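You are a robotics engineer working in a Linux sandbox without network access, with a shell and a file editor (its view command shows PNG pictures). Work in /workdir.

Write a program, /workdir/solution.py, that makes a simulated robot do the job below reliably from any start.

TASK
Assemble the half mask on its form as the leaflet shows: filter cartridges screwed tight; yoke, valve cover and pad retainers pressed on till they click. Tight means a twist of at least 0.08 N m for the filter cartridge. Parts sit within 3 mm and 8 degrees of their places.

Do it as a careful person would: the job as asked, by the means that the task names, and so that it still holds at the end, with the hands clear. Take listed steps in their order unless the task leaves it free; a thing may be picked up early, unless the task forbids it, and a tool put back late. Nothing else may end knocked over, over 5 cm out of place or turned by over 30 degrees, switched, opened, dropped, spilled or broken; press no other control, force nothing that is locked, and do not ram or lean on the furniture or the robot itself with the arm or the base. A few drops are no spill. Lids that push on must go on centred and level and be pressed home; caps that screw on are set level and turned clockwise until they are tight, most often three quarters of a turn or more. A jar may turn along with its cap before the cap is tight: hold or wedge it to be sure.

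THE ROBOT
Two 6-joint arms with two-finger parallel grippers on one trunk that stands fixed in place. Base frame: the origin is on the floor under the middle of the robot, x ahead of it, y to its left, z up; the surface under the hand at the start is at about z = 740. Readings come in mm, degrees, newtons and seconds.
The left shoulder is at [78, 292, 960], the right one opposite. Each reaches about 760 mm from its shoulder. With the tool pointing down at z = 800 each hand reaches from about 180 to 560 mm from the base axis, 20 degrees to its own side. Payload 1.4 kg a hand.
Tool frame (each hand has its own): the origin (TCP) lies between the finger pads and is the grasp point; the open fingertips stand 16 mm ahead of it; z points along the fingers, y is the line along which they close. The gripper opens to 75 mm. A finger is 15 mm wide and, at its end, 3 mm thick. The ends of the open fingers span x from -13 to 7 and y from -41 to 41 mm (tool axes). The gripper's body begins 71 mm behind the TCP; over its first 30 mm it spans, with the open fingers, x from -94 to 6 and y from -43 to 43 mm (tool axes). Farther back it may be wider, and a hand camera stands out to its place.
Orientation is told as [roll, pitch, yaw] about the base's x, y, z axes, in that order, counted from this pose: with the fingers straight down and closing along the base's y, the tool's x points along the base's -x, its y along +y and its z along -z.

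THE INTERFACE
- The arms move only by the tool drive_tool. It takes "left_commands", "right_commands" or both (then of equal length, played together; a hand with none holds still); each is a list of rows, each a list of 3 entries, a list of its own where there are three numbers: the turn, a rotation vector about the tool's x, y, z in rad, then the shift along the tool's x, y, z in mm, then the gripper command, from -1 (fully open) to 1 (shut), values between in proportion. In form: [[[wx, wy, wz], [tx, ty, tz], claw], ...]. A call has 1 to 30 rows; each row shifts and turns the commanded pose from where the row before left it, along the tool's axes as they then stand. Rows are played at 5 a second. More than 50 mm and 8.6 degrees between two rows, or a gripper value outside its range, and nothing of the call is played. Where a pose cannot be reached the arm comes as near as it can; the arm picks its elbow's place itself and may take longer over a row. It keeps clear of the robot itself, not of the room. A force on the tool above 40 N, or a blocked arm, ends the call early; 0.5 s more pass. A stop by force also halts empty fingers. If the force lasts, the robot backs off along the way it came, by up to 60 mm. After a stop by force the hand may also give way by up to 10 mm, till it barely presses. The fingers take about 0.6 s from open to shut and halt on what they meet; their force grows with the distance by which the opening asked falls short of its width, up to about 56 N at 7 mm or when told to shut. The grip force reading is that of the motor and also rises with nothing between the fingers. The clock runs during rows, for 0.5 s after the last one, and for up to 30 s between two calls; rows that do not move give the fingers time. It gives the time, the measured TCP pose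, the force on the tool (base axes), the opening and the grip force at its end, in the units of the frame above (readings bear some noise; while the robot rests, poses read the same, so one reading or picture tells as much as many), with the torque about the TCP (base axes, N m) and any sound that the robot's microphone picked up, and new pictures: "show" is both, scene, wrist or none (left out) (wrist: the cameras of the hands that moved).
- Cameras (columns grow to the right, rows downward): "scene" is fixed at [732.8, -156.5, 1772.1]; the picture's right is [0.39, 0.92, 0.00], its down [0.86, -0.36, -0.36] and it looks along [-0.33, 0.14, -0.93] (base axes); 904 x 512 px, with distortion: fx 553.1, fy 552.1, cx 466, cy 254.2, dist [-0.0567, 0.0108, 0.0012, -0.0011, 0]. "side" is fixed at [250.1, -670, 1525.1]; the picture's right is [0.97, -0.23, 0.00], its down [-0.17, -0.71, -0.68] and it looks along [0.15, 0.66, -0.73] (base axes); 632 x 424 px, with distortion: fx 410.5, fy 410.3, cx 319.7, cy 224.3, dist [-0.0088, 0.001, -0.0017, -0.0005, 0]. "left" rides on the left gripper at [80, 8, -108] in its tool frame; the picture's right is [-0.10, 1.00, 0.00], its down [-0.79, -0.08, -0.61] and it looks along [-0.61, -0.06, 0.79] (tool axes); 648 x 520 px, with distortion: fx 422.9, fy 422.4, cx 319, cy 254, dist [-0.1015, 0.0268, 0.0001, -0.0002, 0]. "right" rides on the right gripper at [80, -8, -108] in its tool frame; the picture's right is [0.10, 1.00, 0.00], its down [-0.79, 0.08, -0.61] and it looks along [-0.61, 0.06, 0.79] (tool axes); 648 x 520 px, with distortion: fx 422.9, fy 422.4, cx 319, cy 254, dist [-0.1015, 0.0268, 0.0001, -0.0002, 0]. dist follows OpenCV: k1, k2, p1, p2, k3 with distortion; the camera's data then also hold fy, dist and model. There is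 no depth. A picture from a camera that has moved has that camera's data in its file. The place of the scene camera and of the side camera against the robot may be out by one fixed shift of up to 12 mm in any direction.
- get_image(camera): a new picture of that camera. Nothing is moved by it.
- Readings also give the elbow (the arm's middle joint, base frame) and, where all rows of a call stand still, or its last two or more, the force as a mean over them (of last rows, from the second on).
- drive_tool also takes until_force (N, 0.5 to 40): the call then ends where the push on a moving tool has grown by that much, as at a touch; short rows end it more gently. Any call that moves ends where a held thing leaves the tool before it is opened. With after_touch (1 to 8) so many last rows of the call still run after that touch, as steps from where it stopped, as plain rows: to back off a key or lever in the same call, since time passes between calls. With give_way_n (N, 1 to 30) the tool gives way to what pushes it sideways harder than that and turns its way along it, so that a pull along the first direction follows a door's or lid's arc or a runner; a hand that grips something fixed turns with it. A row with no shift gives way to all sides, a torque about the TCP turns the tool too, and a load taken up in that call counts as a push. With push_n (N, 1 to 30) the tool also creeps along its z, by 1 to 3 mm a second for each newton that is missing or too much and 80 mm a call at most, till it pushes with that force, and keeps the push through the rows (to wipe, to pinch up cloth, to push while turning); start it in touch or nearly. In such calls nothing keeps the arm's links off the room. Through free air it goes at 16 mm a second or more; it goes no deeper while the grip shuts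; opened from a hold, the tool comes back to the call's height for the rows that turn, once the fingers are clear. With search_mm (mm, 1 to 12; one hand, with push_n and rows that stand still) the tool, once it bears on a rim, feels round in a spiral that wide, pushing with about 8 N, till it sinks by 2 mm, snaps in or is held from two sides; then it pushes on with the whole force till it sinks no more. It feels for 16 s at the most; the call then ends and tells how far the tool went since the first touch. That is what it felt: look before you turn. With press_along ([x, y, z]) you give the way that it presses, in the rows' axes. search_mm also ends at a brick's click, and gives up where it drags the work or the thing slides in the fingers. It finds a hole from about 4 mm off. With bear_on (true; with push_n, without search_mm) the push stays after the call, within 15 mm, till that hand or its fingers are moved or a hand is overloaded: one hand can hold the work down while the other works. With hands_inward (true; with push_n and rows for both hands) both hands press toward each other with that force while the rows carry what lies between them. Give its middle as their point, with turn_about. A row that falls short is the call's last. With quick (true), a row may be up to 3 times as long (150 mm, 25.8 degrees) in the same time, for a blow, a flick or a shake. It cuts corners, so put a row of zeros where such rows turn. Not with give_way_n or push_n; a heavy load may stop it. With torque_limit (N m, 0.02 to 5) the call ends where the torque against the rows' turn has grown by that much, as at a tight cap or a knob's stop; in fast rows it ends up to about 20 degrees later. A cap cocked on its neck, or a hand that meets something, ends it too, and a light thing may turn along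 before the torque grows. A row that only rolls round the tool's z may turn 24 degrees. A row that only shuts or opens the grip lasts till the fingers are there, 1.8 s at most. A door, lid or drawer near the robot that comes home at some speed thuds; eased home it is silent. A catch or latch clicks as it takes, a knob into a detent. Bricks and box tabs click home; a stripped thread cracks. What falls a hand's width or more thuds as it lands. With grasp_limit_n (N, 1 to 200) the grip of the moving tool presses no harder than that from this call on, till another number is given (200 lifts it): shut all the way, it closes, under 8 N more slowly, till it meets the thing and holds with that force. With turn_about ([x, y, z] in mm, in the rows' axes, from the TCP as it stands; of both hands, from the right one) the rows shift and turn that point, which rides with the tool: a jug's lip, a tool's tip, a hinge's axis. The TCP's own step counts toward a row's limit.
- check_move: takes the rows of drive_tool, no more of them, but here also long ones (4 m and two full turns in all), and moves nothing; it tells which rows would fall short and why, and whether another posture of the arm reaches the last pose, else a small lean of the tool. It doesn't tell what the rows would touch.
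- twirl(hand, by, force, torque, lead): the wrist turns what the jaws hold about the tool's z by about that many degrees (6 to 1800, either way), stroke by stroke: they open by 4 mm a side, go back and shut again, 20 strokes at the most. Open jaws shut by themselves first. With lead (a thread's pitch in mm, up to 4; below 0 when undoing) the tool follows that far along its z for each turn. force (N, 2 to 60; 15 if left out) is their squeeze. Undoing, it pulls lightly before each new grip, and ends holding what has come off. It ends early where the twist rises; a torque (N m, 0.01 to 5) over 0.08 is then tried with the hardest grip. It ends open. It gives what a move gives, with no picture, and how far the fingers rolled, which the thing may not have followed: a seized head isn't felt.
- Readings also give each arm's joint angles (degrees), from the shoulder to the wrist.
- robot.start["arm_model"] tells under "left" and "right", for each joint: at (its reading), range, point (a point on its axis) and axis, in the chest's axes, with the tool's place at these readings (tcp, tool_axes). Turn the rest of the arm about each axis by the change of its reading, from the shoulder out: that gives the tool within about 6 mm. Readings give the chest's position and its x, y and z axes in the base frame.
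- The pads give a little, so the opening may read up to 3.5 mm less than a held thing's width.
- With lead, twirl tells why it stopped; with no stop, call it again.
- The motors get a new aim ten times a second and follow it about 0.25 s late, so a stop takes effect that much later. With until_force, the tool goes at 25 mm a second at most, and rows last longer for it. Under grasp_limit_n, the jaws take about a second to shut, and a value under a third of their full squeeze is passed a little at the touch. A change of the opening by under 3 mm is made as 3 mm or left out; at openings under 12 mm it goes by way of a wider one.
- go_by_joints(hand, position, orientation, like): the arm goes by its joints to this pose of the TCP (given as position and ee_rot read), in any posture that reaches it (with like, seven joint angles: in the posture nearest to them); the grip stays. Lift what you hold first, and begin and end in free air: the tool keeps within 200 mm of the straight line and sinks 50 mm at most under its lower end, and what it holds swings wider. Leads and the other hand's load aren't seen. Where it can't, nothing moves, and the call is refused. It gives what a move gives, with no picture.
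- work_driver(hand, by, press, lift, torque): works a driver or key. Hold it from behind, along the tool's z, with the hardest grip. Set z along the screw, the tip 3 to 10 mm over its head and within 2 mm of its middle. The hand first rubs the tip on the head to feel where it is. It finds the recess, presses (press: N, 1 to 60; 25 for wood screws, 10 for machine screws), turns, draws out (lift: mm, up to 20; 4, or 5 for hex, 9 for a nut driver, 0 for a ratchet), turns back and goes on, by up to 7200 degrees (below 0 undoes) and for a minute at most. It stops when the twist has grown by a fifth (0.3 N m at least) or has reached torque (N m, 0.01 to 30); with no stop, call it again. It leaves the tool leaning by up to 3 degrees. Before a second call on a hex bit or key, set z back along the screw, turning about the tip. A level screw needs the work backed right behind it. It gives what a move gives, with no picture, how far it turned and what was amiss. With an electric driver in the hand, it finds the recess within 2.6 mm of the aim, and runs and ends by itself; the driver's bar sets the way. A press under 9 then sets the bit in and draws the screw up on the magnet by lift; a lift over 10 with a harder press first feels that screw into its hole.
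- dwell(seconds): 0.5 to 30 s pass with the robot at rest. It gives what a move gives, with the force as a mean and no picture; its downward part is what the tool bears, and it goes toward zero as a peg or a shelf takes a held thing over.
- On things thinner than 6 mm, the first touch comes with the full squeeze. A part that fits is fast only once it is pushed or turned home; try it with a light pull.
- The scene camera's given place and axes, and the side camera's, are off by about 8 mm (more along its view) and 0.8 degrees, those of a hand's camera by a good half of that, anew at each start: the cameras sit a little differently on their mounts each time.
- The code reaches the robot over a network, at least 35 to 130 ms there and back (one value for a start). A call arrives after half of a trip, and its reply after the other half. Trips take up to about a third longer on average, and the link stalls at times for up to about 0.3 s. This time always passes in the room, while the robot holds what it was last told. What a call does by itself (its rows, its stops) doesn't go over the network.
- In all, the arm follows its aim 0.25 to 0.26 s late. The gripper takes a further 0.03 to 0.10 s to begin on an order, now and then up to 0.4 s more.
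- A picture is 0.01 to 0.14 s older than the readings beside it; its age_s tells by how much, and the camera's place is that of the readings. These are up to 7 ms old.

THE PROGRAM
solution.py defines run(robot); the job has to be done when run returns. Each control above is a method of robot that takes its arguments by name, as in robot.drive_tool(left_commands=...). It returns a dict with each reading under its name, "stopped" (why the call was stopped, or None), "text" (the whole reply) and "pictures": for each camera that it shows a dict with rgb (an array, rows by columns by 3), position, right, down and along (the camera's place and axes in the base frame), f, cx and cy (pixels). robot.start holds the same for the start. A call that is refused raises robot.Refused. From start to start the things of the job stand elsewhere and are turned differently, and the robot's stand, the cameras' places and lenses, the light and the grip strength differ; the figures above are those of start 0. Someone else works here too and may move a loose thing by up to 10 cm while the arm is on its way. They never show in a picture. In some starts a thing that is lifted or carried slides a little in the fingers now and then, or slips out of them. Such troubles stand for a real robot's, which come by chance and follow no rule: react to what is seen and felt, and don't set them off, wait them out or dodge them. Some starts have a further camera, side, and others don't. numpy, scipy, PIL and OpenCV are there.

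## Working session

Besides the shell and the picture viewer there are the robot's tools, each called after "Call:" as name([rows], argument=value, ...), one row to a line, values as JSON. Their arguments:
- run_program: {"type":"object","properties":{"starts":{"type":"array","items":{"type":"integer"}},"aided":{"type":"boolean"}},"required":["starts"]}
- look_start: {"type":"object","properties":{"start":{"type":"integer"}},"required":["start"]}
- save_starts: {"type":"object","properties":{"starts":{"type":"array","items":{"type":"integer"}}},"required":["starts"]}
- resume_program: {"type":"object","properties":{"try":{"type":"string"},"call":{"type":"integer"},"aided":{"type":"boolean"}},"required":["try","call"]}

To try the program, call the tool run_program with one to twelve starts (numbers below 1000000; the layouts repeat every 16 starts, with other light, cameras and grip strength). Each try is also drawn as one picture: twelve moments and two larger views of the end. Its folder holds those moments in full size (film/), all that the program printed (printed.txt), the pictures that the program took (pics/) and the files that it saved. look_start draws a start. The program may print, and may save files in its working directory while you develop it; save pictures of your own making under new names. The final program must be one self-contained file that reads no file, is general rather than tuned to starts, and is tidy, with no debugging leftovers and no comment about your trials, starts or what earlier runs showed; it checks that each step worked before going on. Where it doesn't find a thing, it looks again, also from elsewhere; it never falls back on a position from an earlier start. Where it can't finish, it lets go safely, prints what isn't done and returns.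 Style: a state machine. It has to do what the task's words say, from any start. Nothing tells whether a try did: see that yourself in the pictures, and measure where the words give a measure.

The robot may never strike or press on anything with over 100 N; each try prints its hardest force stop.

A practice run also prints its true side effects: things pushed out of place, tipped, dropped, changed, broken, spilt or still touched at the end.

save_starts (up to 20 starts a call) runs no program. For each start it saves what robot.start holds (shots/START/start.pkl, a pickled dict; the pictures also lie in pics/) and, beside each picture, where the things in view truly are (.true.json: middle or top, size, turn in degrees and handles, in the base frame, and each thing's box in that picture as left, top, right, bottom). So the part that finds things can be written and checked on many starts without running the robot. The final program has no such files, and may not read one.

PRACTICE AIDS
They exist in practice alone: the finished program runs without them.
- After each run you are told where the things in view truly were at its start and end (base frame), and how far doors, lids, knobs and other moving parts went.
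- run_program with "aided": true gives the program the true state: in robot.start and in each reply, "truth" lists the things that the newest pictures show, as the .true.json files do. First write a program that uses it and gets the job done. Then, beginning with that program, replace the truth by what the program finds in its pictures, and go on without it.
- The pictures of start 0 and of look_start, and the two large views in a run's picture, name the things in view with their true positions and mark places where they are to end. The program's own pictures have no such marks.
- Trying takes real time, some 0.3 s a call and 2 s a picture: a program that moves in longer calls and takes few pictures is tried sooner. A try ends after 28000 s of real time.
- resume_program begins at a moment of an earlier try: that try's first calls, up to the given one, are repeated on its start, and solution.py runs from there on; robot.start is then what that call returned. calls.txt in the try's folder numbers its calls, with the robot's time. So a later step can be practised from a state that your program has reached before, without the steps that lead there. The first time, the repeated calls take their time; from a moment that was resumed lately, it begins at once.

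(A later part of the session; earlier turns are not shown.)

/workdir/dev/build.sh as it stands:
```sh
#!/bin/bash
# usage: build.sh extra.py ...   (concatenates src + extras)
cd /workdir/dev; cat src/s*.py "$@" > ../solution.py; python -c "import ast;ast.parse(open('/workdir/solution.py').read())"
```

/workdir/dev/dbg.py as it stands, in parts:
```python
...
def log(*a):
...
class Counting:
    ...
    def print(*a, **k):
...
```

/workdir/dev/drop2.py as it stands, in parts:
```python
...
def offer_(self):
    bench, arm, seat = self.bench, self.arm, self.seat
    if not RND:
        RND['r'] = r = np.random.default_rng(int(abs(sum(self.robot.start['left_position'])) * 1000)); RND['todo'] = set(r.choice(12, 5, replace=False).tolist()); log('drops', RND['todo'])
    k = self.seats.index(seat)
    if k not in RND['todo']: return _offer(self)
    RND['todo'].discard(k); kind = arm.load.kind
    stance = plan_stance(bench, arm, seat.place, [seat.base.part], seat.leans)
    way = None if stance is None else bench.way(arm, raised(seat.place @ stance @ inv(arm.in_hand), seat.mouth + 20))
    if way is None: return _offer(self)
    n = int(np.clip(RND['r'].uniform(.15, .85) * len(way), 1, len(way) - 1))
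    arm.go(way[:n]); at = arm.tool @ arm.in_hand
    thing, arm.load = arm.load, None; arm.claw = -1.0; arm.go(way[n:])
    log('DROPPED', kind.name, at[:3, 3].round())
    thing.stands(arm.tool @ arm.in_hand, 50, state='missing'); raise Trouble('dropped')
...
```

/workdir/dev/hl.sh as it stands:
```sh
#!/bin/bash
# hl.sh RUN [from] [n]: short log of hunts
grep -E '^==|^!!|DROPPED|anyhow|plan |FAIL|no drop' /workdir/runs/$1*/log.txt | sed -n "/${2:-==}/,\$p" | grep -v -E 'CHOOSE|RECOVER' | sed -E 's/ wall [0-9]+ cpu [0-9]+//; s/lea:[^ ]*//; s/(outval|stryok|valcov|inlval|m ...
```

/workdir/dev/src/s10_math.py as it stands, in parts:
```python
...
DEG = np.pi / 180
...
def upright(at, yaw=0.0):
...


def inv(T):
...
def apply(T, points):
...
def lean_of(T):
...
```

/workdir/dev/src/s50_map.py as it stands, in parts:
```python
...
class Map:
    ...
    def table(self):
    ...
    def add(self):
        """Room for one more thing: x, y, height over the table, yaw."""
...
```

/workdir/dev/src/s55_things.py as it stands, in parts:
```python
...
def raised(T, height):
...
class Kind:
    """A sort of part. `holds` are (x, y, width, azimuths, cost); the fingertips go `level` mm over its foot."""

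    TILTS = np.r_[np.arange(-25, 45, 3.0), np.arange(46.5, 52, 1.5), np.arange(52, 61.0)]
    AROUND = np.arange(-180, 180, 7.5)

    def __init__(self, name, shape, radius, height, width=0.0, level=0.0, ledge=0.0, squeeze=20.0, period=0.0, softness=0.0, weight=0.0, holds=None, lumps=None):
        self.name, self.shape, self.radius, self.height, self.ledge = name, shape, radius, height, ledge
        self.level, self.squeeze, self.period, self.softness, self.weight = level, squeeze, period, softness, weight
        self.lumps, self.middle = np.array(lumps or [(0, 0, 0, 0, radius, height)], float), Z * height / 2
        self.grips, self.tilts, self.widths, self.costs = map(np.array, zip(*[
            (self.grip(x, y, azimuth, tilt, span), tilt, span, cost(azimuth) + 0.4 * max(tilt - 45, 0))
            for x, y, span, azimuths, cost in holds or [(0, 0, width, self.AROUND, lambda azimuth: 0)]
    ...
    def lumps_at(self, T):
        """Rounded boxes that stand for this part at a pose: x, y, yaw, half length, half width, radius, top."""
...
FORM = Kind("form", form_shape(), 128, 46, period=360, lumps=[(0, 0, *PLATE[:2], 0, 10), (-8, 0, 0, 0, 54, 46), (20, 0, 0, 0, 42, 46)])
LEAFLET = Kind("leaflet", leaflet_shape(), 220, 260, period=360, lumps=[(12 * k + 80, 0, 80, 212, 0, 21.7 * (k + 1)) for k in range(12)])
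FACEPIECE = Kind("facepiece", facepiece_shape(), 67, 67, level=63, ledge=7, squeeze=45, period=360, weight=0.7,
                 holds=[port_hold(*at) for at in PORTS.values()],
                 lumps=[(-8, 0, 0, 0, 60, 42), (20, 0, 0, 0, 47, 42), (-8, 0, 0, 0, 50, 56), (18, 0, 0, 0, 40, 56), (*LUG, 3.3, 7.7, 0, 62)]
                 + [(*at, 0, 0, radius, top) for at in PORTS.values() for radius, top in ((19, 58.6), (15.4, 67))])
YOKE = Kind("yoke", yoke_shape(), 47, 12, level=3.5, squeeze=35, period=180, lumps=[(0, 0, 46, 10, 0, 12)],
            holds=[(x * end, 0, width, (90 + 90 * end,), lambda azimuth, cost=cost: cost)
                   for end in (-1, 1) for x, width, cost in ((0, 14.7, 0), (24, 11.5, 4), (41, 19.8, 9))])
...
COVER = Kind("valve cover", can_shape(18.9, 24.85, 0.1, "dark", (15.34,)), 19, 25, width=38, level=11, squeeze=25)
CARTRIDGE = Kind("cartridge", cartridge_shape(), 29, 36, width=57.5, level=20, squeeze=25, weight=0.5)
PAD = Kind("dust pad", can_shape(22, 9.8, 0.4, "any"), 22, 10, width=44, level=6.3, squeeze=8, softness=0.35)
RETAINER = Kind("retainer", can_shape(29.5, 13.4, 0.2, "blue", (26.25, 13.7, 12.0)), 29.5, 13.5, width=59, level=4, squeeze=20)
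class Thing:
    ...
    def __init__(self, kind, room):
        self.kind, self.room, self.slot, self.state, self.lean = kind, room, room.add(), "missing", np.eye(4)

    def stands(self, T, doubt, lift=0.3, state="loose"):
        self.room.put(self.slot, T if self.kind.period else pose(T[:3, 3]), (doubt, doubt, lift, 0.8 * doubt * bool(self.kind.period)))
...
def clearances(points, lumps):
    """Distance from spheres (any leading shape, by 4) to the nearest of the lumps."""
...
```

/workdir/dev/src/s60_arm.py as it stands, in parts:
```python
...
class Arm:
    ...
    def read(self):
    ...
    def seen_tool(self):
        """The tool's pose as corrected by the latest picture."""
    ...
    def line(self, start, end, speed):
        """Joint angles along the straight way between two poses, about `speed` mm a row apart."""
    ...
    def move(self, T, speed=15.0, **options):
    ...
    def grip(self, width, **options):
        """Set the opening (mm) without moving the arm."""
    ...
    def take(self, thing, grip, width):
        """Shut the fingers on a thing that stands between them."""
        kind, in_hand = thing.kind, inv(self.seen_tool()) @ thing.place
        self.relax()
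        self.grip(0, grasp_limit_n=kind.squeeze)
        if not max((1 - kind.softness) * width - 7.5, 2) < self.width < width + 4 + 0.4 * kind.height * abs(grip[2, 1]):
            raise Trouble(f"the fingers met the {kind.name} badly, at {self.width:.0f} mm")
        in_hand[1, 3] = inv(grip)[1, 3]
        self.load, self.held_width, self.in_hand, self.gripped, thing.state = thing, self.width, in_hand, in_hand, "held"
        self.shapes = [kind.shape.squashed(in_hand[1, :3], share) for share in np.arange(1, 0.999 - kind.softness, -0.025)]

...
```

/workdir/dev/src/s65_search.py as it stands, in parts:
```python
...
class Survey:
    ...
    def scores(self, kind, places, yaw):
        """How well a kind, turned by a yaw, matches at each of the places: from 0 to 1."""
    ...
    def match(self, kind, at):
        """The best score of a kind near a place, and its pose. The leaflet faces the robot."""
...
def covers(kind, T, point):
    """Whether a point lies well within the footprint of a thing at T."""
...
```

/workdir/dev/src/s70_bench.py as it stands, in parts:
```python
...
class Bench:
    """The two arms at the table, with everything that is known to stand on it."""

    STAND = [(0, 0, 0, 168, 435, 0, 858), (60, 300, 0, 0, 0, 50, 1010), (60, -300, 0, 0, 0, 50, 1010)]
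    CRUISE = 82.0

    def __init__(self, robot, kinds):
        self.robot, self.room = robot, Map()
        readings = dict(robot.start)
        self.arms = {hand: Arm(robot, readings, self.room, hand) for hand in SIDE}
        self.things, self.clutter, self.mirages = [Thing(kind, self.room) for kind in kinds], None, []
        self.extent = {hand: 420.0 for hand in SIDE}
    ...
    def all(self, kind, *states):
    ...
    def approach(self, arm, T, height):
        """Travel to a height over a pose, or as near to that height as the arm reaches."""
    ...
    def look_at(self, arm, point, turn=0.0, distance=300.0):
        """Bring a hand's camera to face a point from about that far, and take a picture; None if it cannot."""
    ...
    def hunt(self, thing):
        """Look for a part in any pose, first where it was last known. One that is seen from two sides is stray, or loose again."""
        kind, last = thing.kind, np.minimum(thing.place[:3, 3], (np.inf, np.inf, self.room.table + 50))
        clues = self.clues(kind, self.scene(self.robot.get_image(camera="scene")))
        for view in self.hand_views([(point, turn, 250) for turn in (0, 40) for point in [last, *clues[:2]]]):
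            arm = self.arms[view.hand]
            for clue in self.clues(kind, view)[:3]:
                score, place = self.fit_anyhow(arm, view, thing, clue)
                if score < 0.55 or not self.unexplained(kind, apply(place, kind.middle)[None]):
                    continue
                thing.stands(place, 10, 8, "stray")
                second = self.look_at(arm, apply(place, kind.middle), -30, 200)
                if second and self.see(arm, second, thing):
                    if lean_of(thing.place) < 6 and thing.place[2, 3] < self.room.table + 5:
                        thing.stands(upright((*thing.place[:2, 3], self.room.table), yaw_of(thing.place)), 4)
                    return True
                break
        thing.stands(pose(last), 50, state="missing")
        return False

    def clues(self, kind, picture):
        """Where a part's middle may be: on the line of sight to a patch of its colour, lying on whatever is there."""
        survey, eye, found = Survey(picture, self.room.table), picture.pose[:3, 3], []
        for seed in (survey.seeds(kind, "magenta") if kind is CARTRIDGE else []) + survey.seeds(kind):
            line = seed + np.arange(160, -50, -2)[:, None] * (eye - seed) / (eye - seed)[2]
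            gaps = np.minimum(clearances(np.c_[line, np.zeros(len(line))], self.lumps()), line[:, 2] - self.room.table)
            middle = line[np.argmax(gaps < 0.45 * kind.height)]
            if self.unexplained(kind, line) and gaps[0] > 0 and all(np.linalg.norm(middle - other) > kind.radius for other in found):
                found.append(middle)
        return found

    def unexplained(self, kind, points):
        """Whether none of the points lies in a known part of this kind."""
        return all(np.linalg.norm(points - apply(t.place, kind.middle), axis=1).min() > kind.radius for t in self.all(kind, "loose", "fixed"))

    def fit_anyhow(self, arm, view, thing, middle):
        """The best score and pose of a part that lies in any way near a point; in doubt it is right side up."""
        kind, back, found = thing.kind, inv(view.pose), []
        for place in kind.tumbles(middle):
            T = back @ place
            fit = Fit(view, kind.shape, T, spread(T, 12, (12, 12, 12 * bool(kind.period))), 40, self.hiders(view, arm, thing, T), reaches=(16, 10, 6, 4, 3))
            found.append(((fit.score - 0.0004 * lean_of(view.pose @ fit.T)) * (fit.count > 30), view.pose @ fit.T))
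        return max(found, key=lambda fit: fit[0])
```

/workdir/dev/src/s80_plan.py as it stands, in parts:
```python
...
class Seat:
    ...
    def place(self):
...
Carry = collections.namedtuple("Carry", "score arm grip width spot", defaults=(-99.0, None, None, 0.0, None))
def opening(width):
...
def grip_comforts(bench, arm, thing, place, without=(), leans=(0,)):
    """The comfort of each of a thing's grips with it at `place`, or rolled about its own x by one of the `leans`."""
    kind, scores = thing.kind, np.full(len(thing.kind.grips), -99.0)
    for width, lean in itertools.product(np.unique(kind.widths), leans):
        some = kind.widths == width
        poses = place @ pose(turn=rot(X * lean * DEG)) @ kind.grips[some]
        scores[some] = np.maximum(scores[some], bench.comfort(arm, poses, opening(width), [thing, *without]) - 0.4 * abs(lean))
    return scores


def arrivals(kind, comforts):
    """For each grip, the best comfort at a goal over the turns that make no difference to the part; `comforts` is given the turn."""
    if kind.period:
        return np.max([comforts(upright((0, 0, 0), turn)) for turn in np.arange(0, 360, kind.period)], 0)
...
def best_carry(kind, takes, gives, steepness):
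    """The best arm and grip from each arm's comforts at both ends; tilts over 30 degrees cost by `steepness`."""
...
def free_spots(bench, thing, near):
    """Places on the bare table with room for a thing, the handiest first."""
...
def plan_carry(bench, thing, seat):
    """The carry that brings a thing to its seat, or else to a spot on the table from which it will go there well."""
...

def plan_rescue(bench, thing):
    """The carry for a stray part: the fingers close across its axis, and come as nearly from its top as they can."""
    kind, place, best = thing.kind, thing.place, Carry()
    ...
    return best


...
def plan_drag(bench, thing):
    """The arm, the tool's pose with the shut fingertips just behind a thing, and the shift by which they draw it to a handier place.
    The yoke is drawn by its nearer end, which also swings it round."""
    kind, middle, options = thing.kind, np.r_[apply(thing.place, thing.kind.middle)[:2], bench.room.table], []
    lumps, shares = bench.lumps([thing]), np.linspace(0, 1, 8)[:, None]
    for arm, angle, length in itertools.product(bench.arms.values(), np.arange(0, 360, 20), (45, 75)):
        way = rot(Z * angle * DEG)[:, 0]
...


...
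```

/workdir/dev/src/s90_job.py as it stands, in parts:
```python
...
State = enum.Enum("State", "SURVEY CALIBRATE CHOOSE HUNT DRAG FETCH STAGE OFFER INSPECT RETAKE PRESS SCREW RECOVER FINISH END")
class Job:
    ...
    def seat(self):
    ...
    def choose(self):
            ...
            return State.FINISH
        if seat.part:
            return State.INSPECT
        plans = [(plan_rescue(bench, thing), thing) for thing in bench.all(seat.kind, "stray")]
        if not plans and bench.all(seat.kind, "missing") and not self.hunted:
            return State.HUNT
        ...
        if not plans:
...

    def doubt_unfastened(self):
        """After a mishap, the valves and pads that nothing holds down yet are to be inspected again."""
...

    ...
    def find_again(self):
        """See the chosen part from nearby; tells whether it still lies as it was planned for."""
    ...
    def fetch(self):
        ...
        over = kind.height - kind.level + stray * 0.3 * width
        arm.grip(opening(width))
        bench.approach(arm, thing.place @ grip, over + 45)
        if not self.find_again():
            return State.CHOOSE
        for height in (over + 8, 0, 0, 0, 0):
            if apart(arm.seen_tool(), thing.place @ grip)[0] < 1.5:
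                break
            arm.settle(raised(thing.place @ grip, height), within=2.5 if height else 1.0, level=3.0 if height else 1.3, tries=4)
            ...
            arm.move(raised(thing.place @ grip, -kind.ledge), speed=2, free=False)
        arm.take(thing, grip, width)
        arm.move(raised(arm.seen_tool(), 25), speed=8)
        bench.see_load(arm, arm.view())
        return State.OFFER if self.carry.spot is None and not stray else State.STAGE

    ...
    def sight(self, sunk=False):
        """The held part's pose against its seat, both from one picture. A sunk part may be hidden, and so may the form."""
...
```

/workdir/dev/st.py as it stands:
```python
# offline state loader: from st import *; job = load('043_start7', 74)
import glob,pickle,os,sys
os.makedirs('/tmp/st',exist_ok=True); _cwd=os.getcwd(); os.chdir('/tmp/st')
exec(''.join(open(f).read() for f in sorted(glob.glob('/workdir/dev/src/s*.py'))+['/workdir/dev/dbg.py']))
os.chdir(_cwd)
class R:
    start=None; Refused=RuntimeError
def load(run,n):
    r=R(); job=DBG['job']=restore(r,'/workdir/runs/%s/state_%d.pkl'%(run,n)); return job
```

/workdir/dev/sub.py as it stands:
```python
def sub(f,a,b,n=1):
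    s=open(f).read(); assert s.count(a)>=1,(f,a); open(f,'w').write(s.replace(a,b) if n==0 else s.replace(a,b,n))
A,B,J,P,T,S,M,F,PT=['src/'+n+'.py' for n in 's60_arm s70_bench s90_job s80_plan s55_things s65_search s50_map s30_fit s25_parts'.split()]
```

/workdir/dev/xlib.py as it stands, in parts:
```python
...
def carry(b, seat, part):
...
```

View /tmp/v.png

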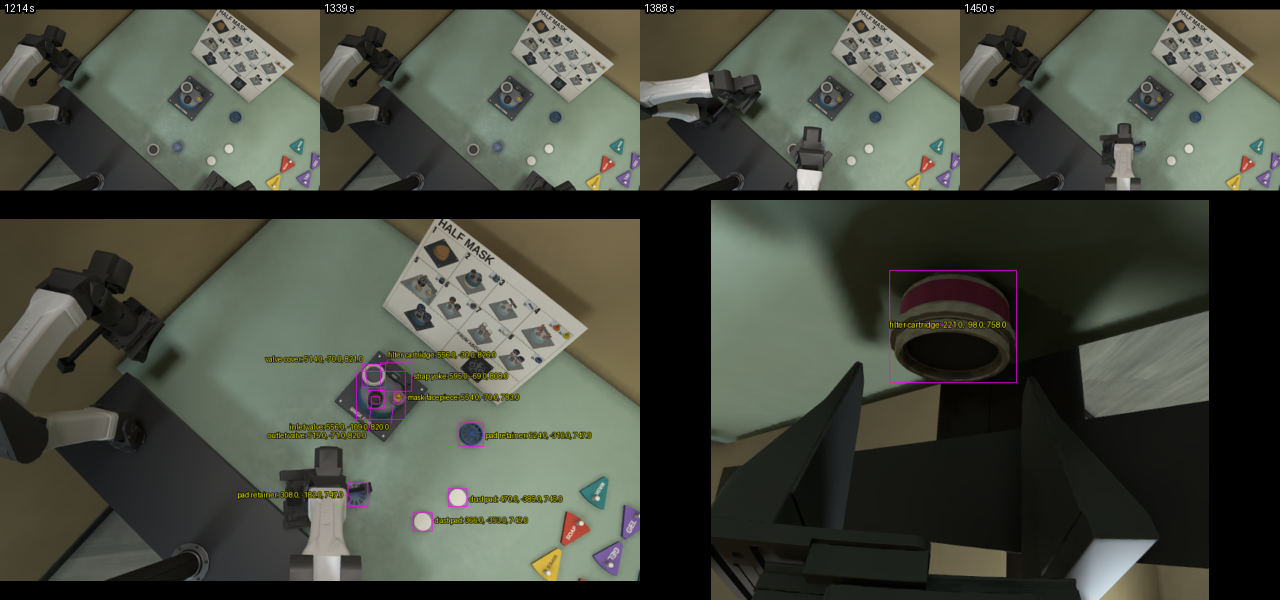

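```bash
cd /workdir/dev; cat > y3.py <<'E'
from st import *
import re
def first_choose(run):
    for l in open('/workdir/runs/%s/log.txt'%run):
        m=re.match(r'== c(\d+) .*FETCH facepiece',l)
        if m: return int(m.group(1))
runs=['049_start%d'%k for k in range(100,108)]+['052_start%d'%k for k in range(108,116)]+['057_start127']
for run in runs:
    job=load(run,first_choose(run)); b=job.bench
    def best(th): return max(grip_comforts(b,arm,th,th.place).max() for arm in b.arms.values())
    loose=[t for t in b.things if t.state=='loose']
    now={t:best(t) for t in loose}
    b.STAND=[(0,0,0,168,435,12,872)]+Bench.STAND[1:]
    wide={t:best(t) for t in loose}
    form=b.all(FORM)[0]; M=form.place@upright((0,0,10))
    extra=[FACEPIECE.lumps_at(M),YOKE.lumps_at(M@job.seats[1].local),COVER.lumps_at(M@job.seats[5].local)]
    full=extra+[RETAINER.lumps_at(M@job.seats[k].local@upright((0,0,32))) for k in (6,7)]
    old=b.clutter; out=[]
    for t in loose:
        b.clutter=old+[tuple(r) for r in np.vstack(full if t.kind in (PAD,RETAINER,CARTRIDGE) else extra)]
        later=best(t) if t.kind is not FACEPIECE else wide[t]
        if min(later,wide[t])<14: out.append('%s (%d,%d) rel(%d,%d) %.0f/%.0f/%.0f'%(t.kind.name[:8],*t.place[:2,3],*(t.place-form.place)[:2,3],now[t],wide[t],later))
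    print(run,int(run.split('start')[1])%16,' | '.join(out),flush=True)
E
python y3.py
```

```text
049_start100 4 yoke (753,353) rel(205,380) -99/-99/-99 | retainer (769,-319) rel(222,-292) 6/6/6
049_start101 5 
049_start102 6 
049_start103 7 
049_start104 8 
049_start105 9 
049_start106 10 
049_start107 11 
052_start108 12 
052_start109 13 
052_start110 14 
052_start111 15 valve co (682,1) rel(128,35) 12/12/6
052_start112 0 
052_start113 1 yoke (629,233) rel(73,347) -99/-99/-99 | inlet va (646,-16) rel(90,97) 7/7/7
052_start114 2 
052_start115 3 retainer (742,-414) rel(180,-307) 12/12/12
057_start127 15 valve co (679,-2) rel(127,33) 11/11/5
```

```bash
cd /workdir/dev
cat > y2.py <<'E'
from sub import *
sub(B,"STAND = [(0, 0, 0, 168, 435, 0, 858),","STAND = [(0, 0, 0, 168, 435, 12, 872),")
sub(T,"AROUND = np.arange(-180, 180, 7.5)","AROUND = np.arange(-180, 180, 5.0)")
sub(T,'''        self.kind, self.room, self.slot, self.state, self.lean = kind, room, room.add(), "missing", np.eye(4)
''','''        self.kind, self.room, self.slot, self.state, self.lean = kind, room, room.add(), "missing", np.eye(4)
        self.bad_grips = []
''')
sub(P,'''    """The comfort of each of a thing's grips with it at `place`, or rolled about its own x by one of the `leans`."""
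''','''    """The comfort of each of a thing's grips with it at `place`, or rolled about its own x by one of the `leans`.
    Poses near those in which it could not be taken count less."""
''')
sub(P,'''[thing, *without]) - 0.4 * abs(lean))
    return scores
''','''[thing, *without]) - 0.4 * abs(lean))
    for T in thing.bad_grips:
        steps = inv(T) @ place @ kind.grips
        alike = (np.linalg.norm(steps[:, :3, 3], axis=1) < 25) & (np.einsum("kii->k", steps[:, :3, :3]) > 1 + 2 * np.cos(18 * DEG))
        scores[alike & (scores > 0)] *= 0.6
    return scores
''')
sub(P,'''def plan_rescue(bench, thing):''','''def plan_clearing(bench, thing):
    """The carry that brings a thing to any handy spot on the table."""
    kind, arms, best = thing.kind, bench.arms.values(), Carry()
    takes = {arm: grip_comforts(bench, arm, thing, thing.place) for arm in arms}
    for spot in map(upright, free_spots(bench, thing, thing.place[:2, 3])[:3]):
        gives = {arm: arrivals(kind, lambda turn: grip_comforts(bench, arm, thing, spot @ turn)) for arm in arms}
        best = max(best, best_carry(kind, takes, gives, 0.0)._replace(spot=spot), key=lambda carry: carry.score)
    return best


def plan_rescue(bench, thing):''')
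sub(J,'''        if seat.part:
            return State.INSPECT
        plans = [(plan_rescue(bench, thing), thing) for thing in bench.all(seat.kind, "stray")]
''','''        if seat.part:
            return State.INSPECT
        plans = [(plan_rescue(bench, thing), thing) for thing in bench.all(seat.kind, "stray")] or self.clearings()
''')
sub(J,'''    def doubt_unfastened(self):''','''    def clearings(self):
        """Carries for the parts that stand close behind the form, where the mask would shut them in."""
        if self.seat.kind is not FACEPIECE or self.seat.troubles > 2:
            return []
        offsets = {t: (t.place - self.seat.place)[:2, 3] for t in self.bench.things if t.state == "loose" and t.kind is not FACEPIECE}
        plans = [(plan_clearing(self.bench, thing), thing) for thing, (x, y) in offsets.items() if x > 60 and np.hypot(x, y) < 160]
        return [(carry, thing) for carry, thing in plans if carry.score > -90]

    def doubt_unfastened(self):''')
sub(J,'''        arm.grip(opening(width))
        bench.approach(arm, thing.place @ grip, over + 45)
        if not self.find_again():
            return State.CHOOSE
''','''        arm.grip(opening(width))
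        thing.bad_grips.append(thing.place @ grip)
        bench.approach(arm, thing.place @ grip, over + 45)
        if not self.find_again():
            thing.bad_grips.pop()
            return State.CHOOSE
''')
sub(J,'''        arm.take(thing, grip, width)
        arm.move(raised(arm.seen_tool(), 25), speed=8)
''','''        arm.take(thing, grip, width)
        thing.bad_grips.clear()
        arm.move(raised(arm.seen_tool(), 25), speed=8)
''')
sub(A,"< self.width < width + 4 + 0.4 * kind.height * abs(grip[2, 1]):",'< self.width < (2.3 * kind.radius if thing.state == "stray" else width) + 4:')
sub(P,'''    kind, middle, options = thing.kind, np.r_[apply(thing.place, thing.kind.middle)[:2], bench.room.table], []
    lumps, shares = bench.lumps([thing]), np.linspace(0, 1, 8)[:, None]
''','''    kind, middle, options = thing.kind, apply(thing.place, thing.kind.middle), []
    middle[2] = middle[2] - 4 if middle[2] > bench.room.table + 45 else bench.room.table
    lumps, shares = bench.lumps([thing]), np.linspace(0, 1, 8)[:, None]
    lumps = lumps[lumps[:, 6] > middle[2]]
''')
sub(P,'''    The yoke is drawn by its nearer end, which also swings it round."""''','''    The yoke is drawn by its nearer end, which also swings it round. A thing that lies on the mask is pushed off it."""''')
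E
python y2.py
cat > y1.py <<'E'
from st import *
import re,time
def at(run,pat,last=False):
    r=[int(m.group(1)) for l in open('/workdir/runs/%s/log.txt'%run) if (m:=re.match(r'== c(\d+) .*'+pat,l))]
    return r[-1] if last else r[0]
for run,pat in (('057_start123','DRAG retainer'),('057_start124','DRAG dust'),('055_start118','DRAG cart'),('057_start122','DRAG yoke')):
    job=load(run,at(run,pat)); b=job.bench; th=job.thing
    print(run,th.kind.name,th.state,apply(th.place,th.kind.middle),'lean %.0f'%lean_of(th.place),'form',job.seats[0].place[:3,3], 'rescue %.1f'%plan_rescue(b,th).score)
    try: a,T,s=plan_drag(b,th); print('  drag',a.hand,T[:3,3],T[:3,2],s)
    except Trouble as e: print('  ',e)
job=load('057_start127',at('057_start127','FETCH facepiece')); t=time.time()
for c,th in job.clearings(): print(th.kind.name,c.score,c.arm.hand,c.spot[:3,3],time.time()-t)
job=load('057_start127',475); t=time.time(); c=plan_carry(job.bench,job.bench.all(COVER)[0],job.seat); print(c.score,time.time()-t)
job=load('057_start125',621); t=time.time(); c=plan_carry(job.bench,job.thing,job.seat); T=job.thing.place@c.grip; print(c.score,c.arm.hand,T[:3,2],c.spot,time.time()-t)
E
python y1.py
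```

```text
057_start123 retainer stray [ 560.18 -166.09  837.14] lean 107 form [ 558.45 -165.7   749.59] rescue -99.0
  drag right [ 594.23 -166.75  854.42] [ 0.51  0.14 -0.85] [-82.   0.   0.]
057_start124 dust pad stray [703.26 110.9  744.99] lean 38 form [551.   -33.67 749.84] rescue -99.0
   the dust pad is out of reach
055_start118 cartridge stray [ 553.51 -125.79  838.11] lean 47 form [ 560.42 -110.82  748.99] rescue -36.4
  drag right [ 584.94 -114.32  855.39] [ 0.5   0.18 -0.85] [-77.05 -28.05   0.  ]
057_start122 yoke stray [ 736.99 -257.94  756.58] lean 34 form [555.41 -61.   752.42] rescue -99.0
  drag right [ 734.67 -243.91  767.37] [ 0.67  0.29 -0.68] [-82.69  30.1    0.  ]
valve cover 10.62250479937339 right [330.   120.   739.44] 1.3681464195251465
6.864122184217403 2.786052942276001
13.333922077743095 right [-0.38 -0.18 -0.91] None 0.4636242389678955
```

```bash
cd /workdir/dev; ./hl.sh 057_start124 "DROPPED dust" 24; ./hl.sh 057_start122 "DROPPED yoke" 22; cat src/s65_search.py | head -120
```

```text
DROPPED dust pad [576. -40. 896.]
!! OFFER: dropped
== c864 t1720 SURVEY dust pad right | duspad:658,-345,769/-108/1 
== c869 t1735 HUNT dust pad right | duspad:582,-21,817/-76/30 
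 v162 anyhow [704. -13. 768.] -> 0.76 [690. -32. 755.] lean 35 | duspad:582,-21,817/-76/30 
 v163 anyhow [710. 171. 804.] -> 0.77 [694. 162. 768.] lean 132 | duspad:582,-21,817/-76/30 
 v164 anyhow [706. -36. 768.] -> 0.76 [713. -60. 782.] lean 28 | duspad:582,-21,817/-76/30 
 v165 anyhow [573. -62. 850.] -> 0.83 [555. -62. 831.] lean 80 | duspad:582,-21,817/-76/30 
 plan dust pad [562.54 -66.99] -38.4 right tilt 112 w 44 stray 86 spot None
== c893 t1822 FETCH dust pad right | duspad:582,-21,817/-76/30 
 plan dust pad [551.95 -70.68] -33.3 right tilt 122 w 44 stray 93 spot None
== c896 t1828 FETCH dust pad right | duspad:582,-21,817/-76/30 
!! FETCH: a pose is out of reach
== c900 t1835 SURVEY dust pad right | duspad:582,-21,817/-76/30 
== c905 t1849 HUNT dust pad right | duspad:582,-21,817/-76/30 
 v169 anyhow [723. 117. 824.] -> 0.73 [711. 130. 814.] lean 22 | duspad:582,-21,817/-76/30 
 v170 anyhow [711. 172. 802.] -> 0.75 [741. 165. 794.] lean 84 | duspad:582,-21,817/-76/30 
 v171 anyhow [570. -61. 850.] -> 0.77 [557. -67. 845.] lean 110 | duspad:582,-21,817/-76/30 
 v172 see dust pad FAIL s 0.51 n 97 sur 3.5 at [556.7 -71.6 846.2] 9.1 
 v173 anyhow [572. -63. 850.] -> 0.80 [554. -62. 830.] lean 82 | duspad:582,-21,817/-76/30 
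 plan dust pad [559.67 -66.56] -38.6 right tilt 110 w 44 stray 85 spot None
== c929 t1924 FETCH dust pad right | duspad:582,-21,817/-76/30 
 plan dust pad [553.52 -67.75] -39.6 right tilt 122 w 44 stray 93 spot None
== c932 t1931 FETCH dust pad right | duspad:582,-21,817/-76/30 
DROPPED yoke [417. 20. 873.]
!! OFFER: dropped
== c173 t331 SURVEY yoke right | 
== c178 t346 HUNT yoke right | stryok:521,24,756/-137/96
 v031 anyhow [ 743. -222. 766.] -> 0.83 [ 738. -219. 751.] lean 25 | stryok:521,24,756/-137/96 
 v032 anyhow [744. -33. 790.] -> 0.72 [749. -29. 813.] lean 24 | stryok:521,24,756/-137/96 
 v033 anyhow [745. -27. 790.] -> 0.59 [741. -14. 807.] lean 8 | stryok:521,24,756/-137/96 
 v034 anyhow [742. -31. 790.] -> 0.57 [763. -31. 795.] lean 21 | stryok:521,24,756/-137/96 
 v035 anyhow [323. 170. 772.] -> 0.52 [334. 162. 767.] lean 31 | stryok:521,24,756/-137/96
 v035 anyhow [700. 77. 748.] -> 0.68 [696. 63. 754.] lean 30 | stryok:521,24,756/-137/96
 v036 anyhow [853. 100. 748.] -> 0.61 [845. 93. 738.] lean 38 | stryok:521,24,756/-137/96
 v037 anyhow [554. 48. 748.] -> 0.68 [536. 39. 743.] lean 37 | stryok:521,24,756/-137/96
 v038 see yoke FAIL s 0.41 n 99 sur 3.1 at [533.6 41.7 738.6] 122.8 
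 v039 anyhow [599. -15. 796.] -> 0.48 [580. -32. 790.] lean 25 | stryok:521,24,756/-137/96
 v039 anyhow [746. -24. 794.] -> 0.60 [737. -40. 808.] lean 26 | stryok:521,24,756/-137/96
 v040 anyhow [539. 51. 748.] -> 0.65 [564. 18. 743.] lean 30 | stryok:521,24,756/-137/96
 v041 see yoke FAIL s 0.49 n 128 sur 1.9 at [563. 14.8 738.2] 136.3 
 v042 anyhow [745. -30. 790.] -> 0.66 [757. -34. 804.] lean 21 | stryok:521,24,756/-137/96 
 v043 anyhow [ 567. -123. 788.] -> 0.88 [ 567. -121. 786.] lean 35 | stryok:521,24,756/-137/96
 v044 see yoke FAIL s 0.40 n 144 sur 2.8 at [ 563.2 -121. 781.5] 158.1 
 v045 anyhow [ 748. -248. 760.] -> 0.76 [ 732. -249. 753.] lean 27 | stryok:521,24,756/-137/96
== c240 t611 DRAG yoke right | stryok:521,24,756/-137/96 


# ---------------------------------------------------------------- finding things by their colours

# Lack of green, warmth and brightness (logarithms, against the table beside it): means, then spreads.
PAINTS = {
    "table": ((0, 0, -0.1), (0.04, 0.12, 0.45)),
    "white": ((0.095, 0.025, 0.38), (0.045, 0.07, 0.2)),
    "paper": ((0.095, 0.02, 0.15), (0.045, 0.08, 0.45)),
    "pale": ((0.085, 0.035, 0.13), (0.045, 0.07, 0.25)),
    "grey": ((0.115, -0.015, -0.08), (0.045, 0.06, 0.25)),
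    "slate": ((0.11, -0.01, -0.55), (0.05, 0.07, 0.28)),
    "black": ((0.1, 0, -1.05), (0.06, 0.08, 0.42)),
    "yellow": ((-0.35, 0.6, -0.27), (0.17, 0.24, 0.4)),
    "orange": ((0.04, 0.62, -0.4), (0.13, 0.24, 0.4)),
    "blue": ((0.11, -0.27, -0.52), (0.07, 0.16, 0.35)),
    "magenta": ((0.75, 0.18, -0.65), (0.18, 0.08, 0.45)),
    "wood": ((0.04, 0.36, -0.05), (0.08, 0.13, 0.35)),
}


def circle(radius, z, count=16, at=(0, 0)):
    angle = np.arange(count) * 2 * np.pi / count
    return np.c_[at[0] + radius * np.cos(angle), at[1] + radius * np.sin(angle), np.full(count, z)]


def frame(length, width, z):
    corners = np.array([(length, width, z), (-length, width, z), (-length, -width, z), (length, -width, z)], float)
    return np.vstack([np.linspace(a, b, 7, endpoint=False) for a, b in zip(corners, np.roll(corners, -1, 0))])


def strips(rises, offsets):
    return np.array([UPSLOPE * max(s, 0) + X * min(s, 0) + Y * y for s in rises for y in offsets])


def oval(length, width, z):
    return np.c_[egg(length, width)[::4], np.full(24, z)]


# For each kind: patches of points with their paint. The first marks its middle, the last lies round it.
PATCHES = {
    FORM: [("wood", np.vstack([circle(20, 40), oval(52, 42, 20)])), ("slate", np.vstack([frame(88, 78, 10), oval(78, 68, 10)])),
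           ("table", frame(104, 94, 0))],
    LEAFLET: [("paper", strips((8, 30, 60, 90), np.linspace(-200, 200, 9))),
              ("table", np.vstack([strips((-8, -20, -32), np.linspace(-200, 200, 7)), strips((0, 12), (-245, -222, 222, 245))]))],
    FACEPIECE: [("grey", np.vstack([circle(8, 55), oval(30, 24, 54), oval(52, 44, 47)])),
                ("slate", np.vstack([circle(5.5, 63, 8, at) for at in PORTS.values()])), ("table", oval(76, 66, 0))],
    YOKE: [("black", np.linspace((-44, 0, 9), (44, 0, 9), 16)), ("table", frame(54, 16, 3))],
    OUTLET: [("orange", np.vstack([circle(2, 6, 4), circle(6, 2, 8)])), ("table", circle(17, 0))],
    INLET: [("yellow", np.vstack([circle(2, 6, 4), circle(6, 2, 8)])), ("table", circle(17, 0))],
    COVER: [("black", np.vstack([circle(6, 24, 6), circle(15, 22)])), ("table", circle(26, 0))],
    CARTRIDGE: [("slate", np.vstack([circle(6, 32, 6), circle(15, 32)])), ("pale", circle(25.5, 33)), ("table", circle(36, 12))],
    PAD: [("white", np.vstack([circle(7, 10, 6), circle(18, 10)])), ("table", circle(29, 0))],
    RETAINER: [("blue", np.vstack([circle(8, 13, 8), circle(25, 12)])), ("table", circle(37, 0))],
}


class Survey:
    """A picture of the table, with its colours told against the table's own."""

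    STEP = 3.0
    GRID = np.stack(np.meshgrid(np.arange(180, 880, STEP), np.arange(-760, 660, STEP), indexing="ij"), -1)

    def __init__(self, picture, table):
        self.picture, self.table, self.back = picture, table, inv(picture.pose)
        red, green, blue = np.moveaxis(np.log(picture.rgb + 4), -1, 0)
        tone = np.dstack([(red + blue) / 2 - green, (red - blue) / 2, (red + green + blue) / 3])
        samples, shown = self.level(tone, 0)
        samples = samples[shown]
        usual = np.percentile(samples, (30, 50, 50), 0).diagonal() if len(samples) else np.zeros(3)
        for width in (0.05, 0.03, 0.02):
            weights = np.exp(-0.5 * (((samples - usual) / (width, 2 * width, 20 * width)) ** 2).sum(-1))
            usual = (weights @ samples + usual) / (weights.sum() + 1)
        size, local = int(55 * picture.focal[0] / (picture.pose[2, 3] - table)), usual
        for width in (0.035, 0.025):
            bare = np.exp(-0.5 * (((tone - local) / (width, 2 * width, 16 * width)) ** 2).sum(-1)) * (picture.blocked == 0)
            sums = cv2.blur(cv2.blur(np.dstack([bare[..., None] * tone, bare]), (2 * size + 1,) * 2), (size + 1,) * 2)
            local = (sums[..., :3] + 0.02 * usual) / (sums[..., 3:] + 0.02)
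        self.paints = {name: np.exp(-0.5 * (((tone - local - mean) / width) ** 2).sum(-1)).astype(np.float32)
                       for name, (mean, width) in PAINTS.items()}

    def level(self, image, height):
        """An image laid on the grid at a height over the table, and which of its cells show."""
        seen = apply(self.back, np.dstack([self.GRID, np.full(self.GRID.shape[:2], self.table + height)]))
        return self.picture.sample(self.picture.project(seen), image), self.picture.shows(seen)

    def seeds(self, kind, paint=None):
        """Places where there is a patch of a paint (else of a kind's main one), of about the kind's size."""
        main, points = PATCHES[kind][0]
        image, shown = self.level(self.paints[paint or main], points[:, 2].mean())
        size = np.sqrt(points[:, :2].var(0).prod() ** 0.5 + 30) / self.STEP
        inner, outer = (cv2.GaussianBlur(image * shown, (0, 0), k * size) for k in (1, 2.2))
        response = inner - outer
        peaks = (response == ndimage.maximum_filter(response, 7)) & (response > 0.04)
        return [np.r_[at, self.table + points[:, 2].mean()] for at in self.GRID[peaks][np.argsort(-response[peaks])[:10]]]

    def scores(self, kind, places, yaw):
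        """How well a kind, turned by a yaw, matches at each of the places: from 0 to 1."""
        R, patches, score = rot(Z * yaw * DEG), PATCHES[kind], 1.0
        for paint, points in patches:
            if paint == "table":
                points = points[~kind.shape.hides(points + (0, 0, 0.5), (self.picture.pose[:3, 3] - places.mean(0)) @ R)]
            seen = apply(self.back, places[:, None] + points @ R.T)
            shown, pixels = self.picture.shows(seen), self.picture.project(seen)
            shares = shown / np.maximum(shown.sum(1, keepdims=True), 0.85 * len(points))
            score = score * (self.picture.sample(pixels, self.paints[paint]) * shares).sum(1)
        spill = (self.picture.sample(pixels, self.paints[patches[0][0]]) * shares).sum(1)
        return score ** (2 / len(patches)) * (1 - spill) ** 3

    def match(self, kind, at):
        """The best score of a kind near a place, and its pose. The leaflet faces the robot."""
        grid = np.stack(np.meshgrid(*[np.linspace(-1, 1, 9)] * 2), -1).reshape(-1, 2)
        reach = {LEAFLET: 170, YOKE: 30}.get(kind, 0.25 * kind.radius + 3)
        yaws = np.arange(-24, 25, 12) if kind is LEAFLET else np.arange(0, max(kind.period, 1), 12)
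        for narrowing in (1, 3, 9):
            places = np.c_[at + grid * reach / narrowing, np.full(len(grid), self.table)]
            scores = np.array([self.scores(kind, places, yaw) for yaw in yaws])
            turn, place = np.unravel_index(scores.argmax(), scores.shape)
            at, yaw = places[place, :2], yaws[turn]
            yaws = yaw + np.unique(np.arange(-2, 3) * 4 / narrowing * bool(kind.period))
```

```bash
cd /workdir/dev; sed -n 120,165p src/s65_search.py | grep -A8 "^def covers"; cat > y2.py <<'E'
from sub import *
sub(B,'''                if score < 0.55 or not self.unexplained(kind, apply(place, kind.middle)[None]):
''','''                if score < 0.55 or not self.possible(kind, apply(place, kind.middle)[None], -8):
''')
sub(B,'''            if self.unexplained(kind, line) and gaps[0] > 0 and all(np.linalg.norm(middle - other) > kind.radius for other in found):
''','''            if self.possible(kind, line[line[:, 2] >= middle[2]], -8) and all(np.linalg.norm(middle - other) > kind.radius for other in found):
''')
sub(B,'''    def unexplained(self, kind, points):
        """Whether none of the points lies in a known part of this kind."""
        return all(np.linalg.norm(points - apply(t.place, kind.middle), axis=1).min() > kind.radius for t in self.all(kind, "loose", "fixed"))
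''','''    def possible(self, kind, line):
        """Whether a part can lie at the end of a line of sight: not inside another, not on the leaflet, and no known one of its kind."""
        twins = [apply(t.place, kind.middle) for t in self.all(kind, "loose", "fixed")]
        return (clearances(np.r_[line[-1], 0], self.lumps()) > -8 and not any(covers(LEAFLET, t.place, line[-1]) for t in self.all(LEAFLET, "fixed"))
                and all(np.linalg.norm(line - twin, axis=1).min() > kind.radius for twin in twins))
''')
sub(B,"[None], -8)","[None])"); sub(B,"middle[2]], -8)","middle[2]])")
E
python y2.py; sed -i 's/r.choice(12, 5, replace=False)/r.choice([0, 0, 6, 6, 7, 7, 8, 9], 4, replace=False)/; s/uniform(.15, .85)/uniform(.1, .95)/' drop2.py; grep -n "def clues" -A12 src/s70_bench.py
```

```text
def covers(kind, T, point):
    """Whether a point lies well within the footprint of a thing at T."""
    return clearances(np.array([(*point[:2], -1e3, 0)]), kind.lumps_at(T))[0] < 10 - 0.1 * kind.radius


def distinct(sightings):
    """The sightings that no surer one contradicts, the surest first."""
    kept = []
    for new in sorted(sightings, key=lambda sighting: -sighting.score):
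318:    def clues(self, kind, picture):
319-        """Where a part's middle may be: on the line of sight to a patch of its colour, lying on whatever is there."""
320-        survey, eye, found = Survey(picture, self.room.table), picture.pose[:3, 3], []
321-        for seed in (survey.seeds(kind, "magenta") if kind is CARTRIDGE else []) + survey.seeds(kind):
322-            line = seed + np.arange(160, -50, -2)[:, None] * (eye - seed) / (eye - seed)[2]
323-            gaps = np.minimum(clearances(np.c_[line, np.zeros(len(line))], self.lumps()), line[:, 2] - self.room.table)
324-            middle = line[np.argmax(gaps < 0.45 * kind.height)]
325-            if self.possible(kind, line[line[:, 2] >= middle[2]]) and all(np.linalg.norm(middle - other) > kind.radius for other in found):
326-                found.append(middle)
327-        return found
328-
329-    def possible(self, kind, line):
330-        """Whether a part can lie at the end of a line of sight: not inside another, not on the leaflet, and no known one of its kind."""
```

```bash
cd /workdir/dev; cat > y2.py <<'E'
from sub import *
s=open(B).read(); i=s.index("    def possible(self"); j=s.index("    def fit_anyhow")
s=s[:i]+'''    def possible(self, kind, middle, line):
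        """Whether a part's middle can be there: neither inside another thing nor on the leaflet, with no known twin on the line of sight."""
        leaflet = all(clearances(np.r_[middle[:2], -1e3, 0], LEAFLET.lumps_at(t.place)) > 3 for t in self.all(LEAFLET, "fixed"))
        twins = all(np.linalg.norm(line - apply(t.place, kind.middle), axis=-1).min() > kind.radius for t in self.all(kind, "loose", "fixed"))
        return leaflet and twins and clearances(np.r_[middle, 0], self.lumps()) > -8

'''+s[j:]
open(B,'w').write(s)
sub(B,"self.possible(kind, line[line[:, 2] >= middle[2]])","self.possible(kind, middle, line)")
sub(B,'''                if score < 0.55 or not self.possible(kind, apply(place, kind.middle)[None]):
                    continue
                thing.stands(place, 10, 8, "stray")
                second = self.look_at(arm, apply(place, kind.middle), -30, 200)
''','''                middle = apply(place, kind.middle)
                if score < 0.55 or not self.possible(kind, middle, middle):
                    continue
                thing.stands(place, 10, 8, "stray")
                second = self.look_at(arm, middle, -30, 200)
''')
E
python y2.py; cat > y1.py <<'E'
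from st import *
job=load('055_start118',582); b=job.bench
for p in ((553,-126,838),(700,-100,770),(400,-116,767),(560,-71,830)): print(p,b.possible(CARTRIDGE,np.array(p,float),np.array(p,float)))
E
python y1.py; ./build.sh dbg.py drop2.py
```

```text
(553, -126, 838) True
(700, -100, 770) True
(400, -116, 767) True
(560, -71, 830) False
```

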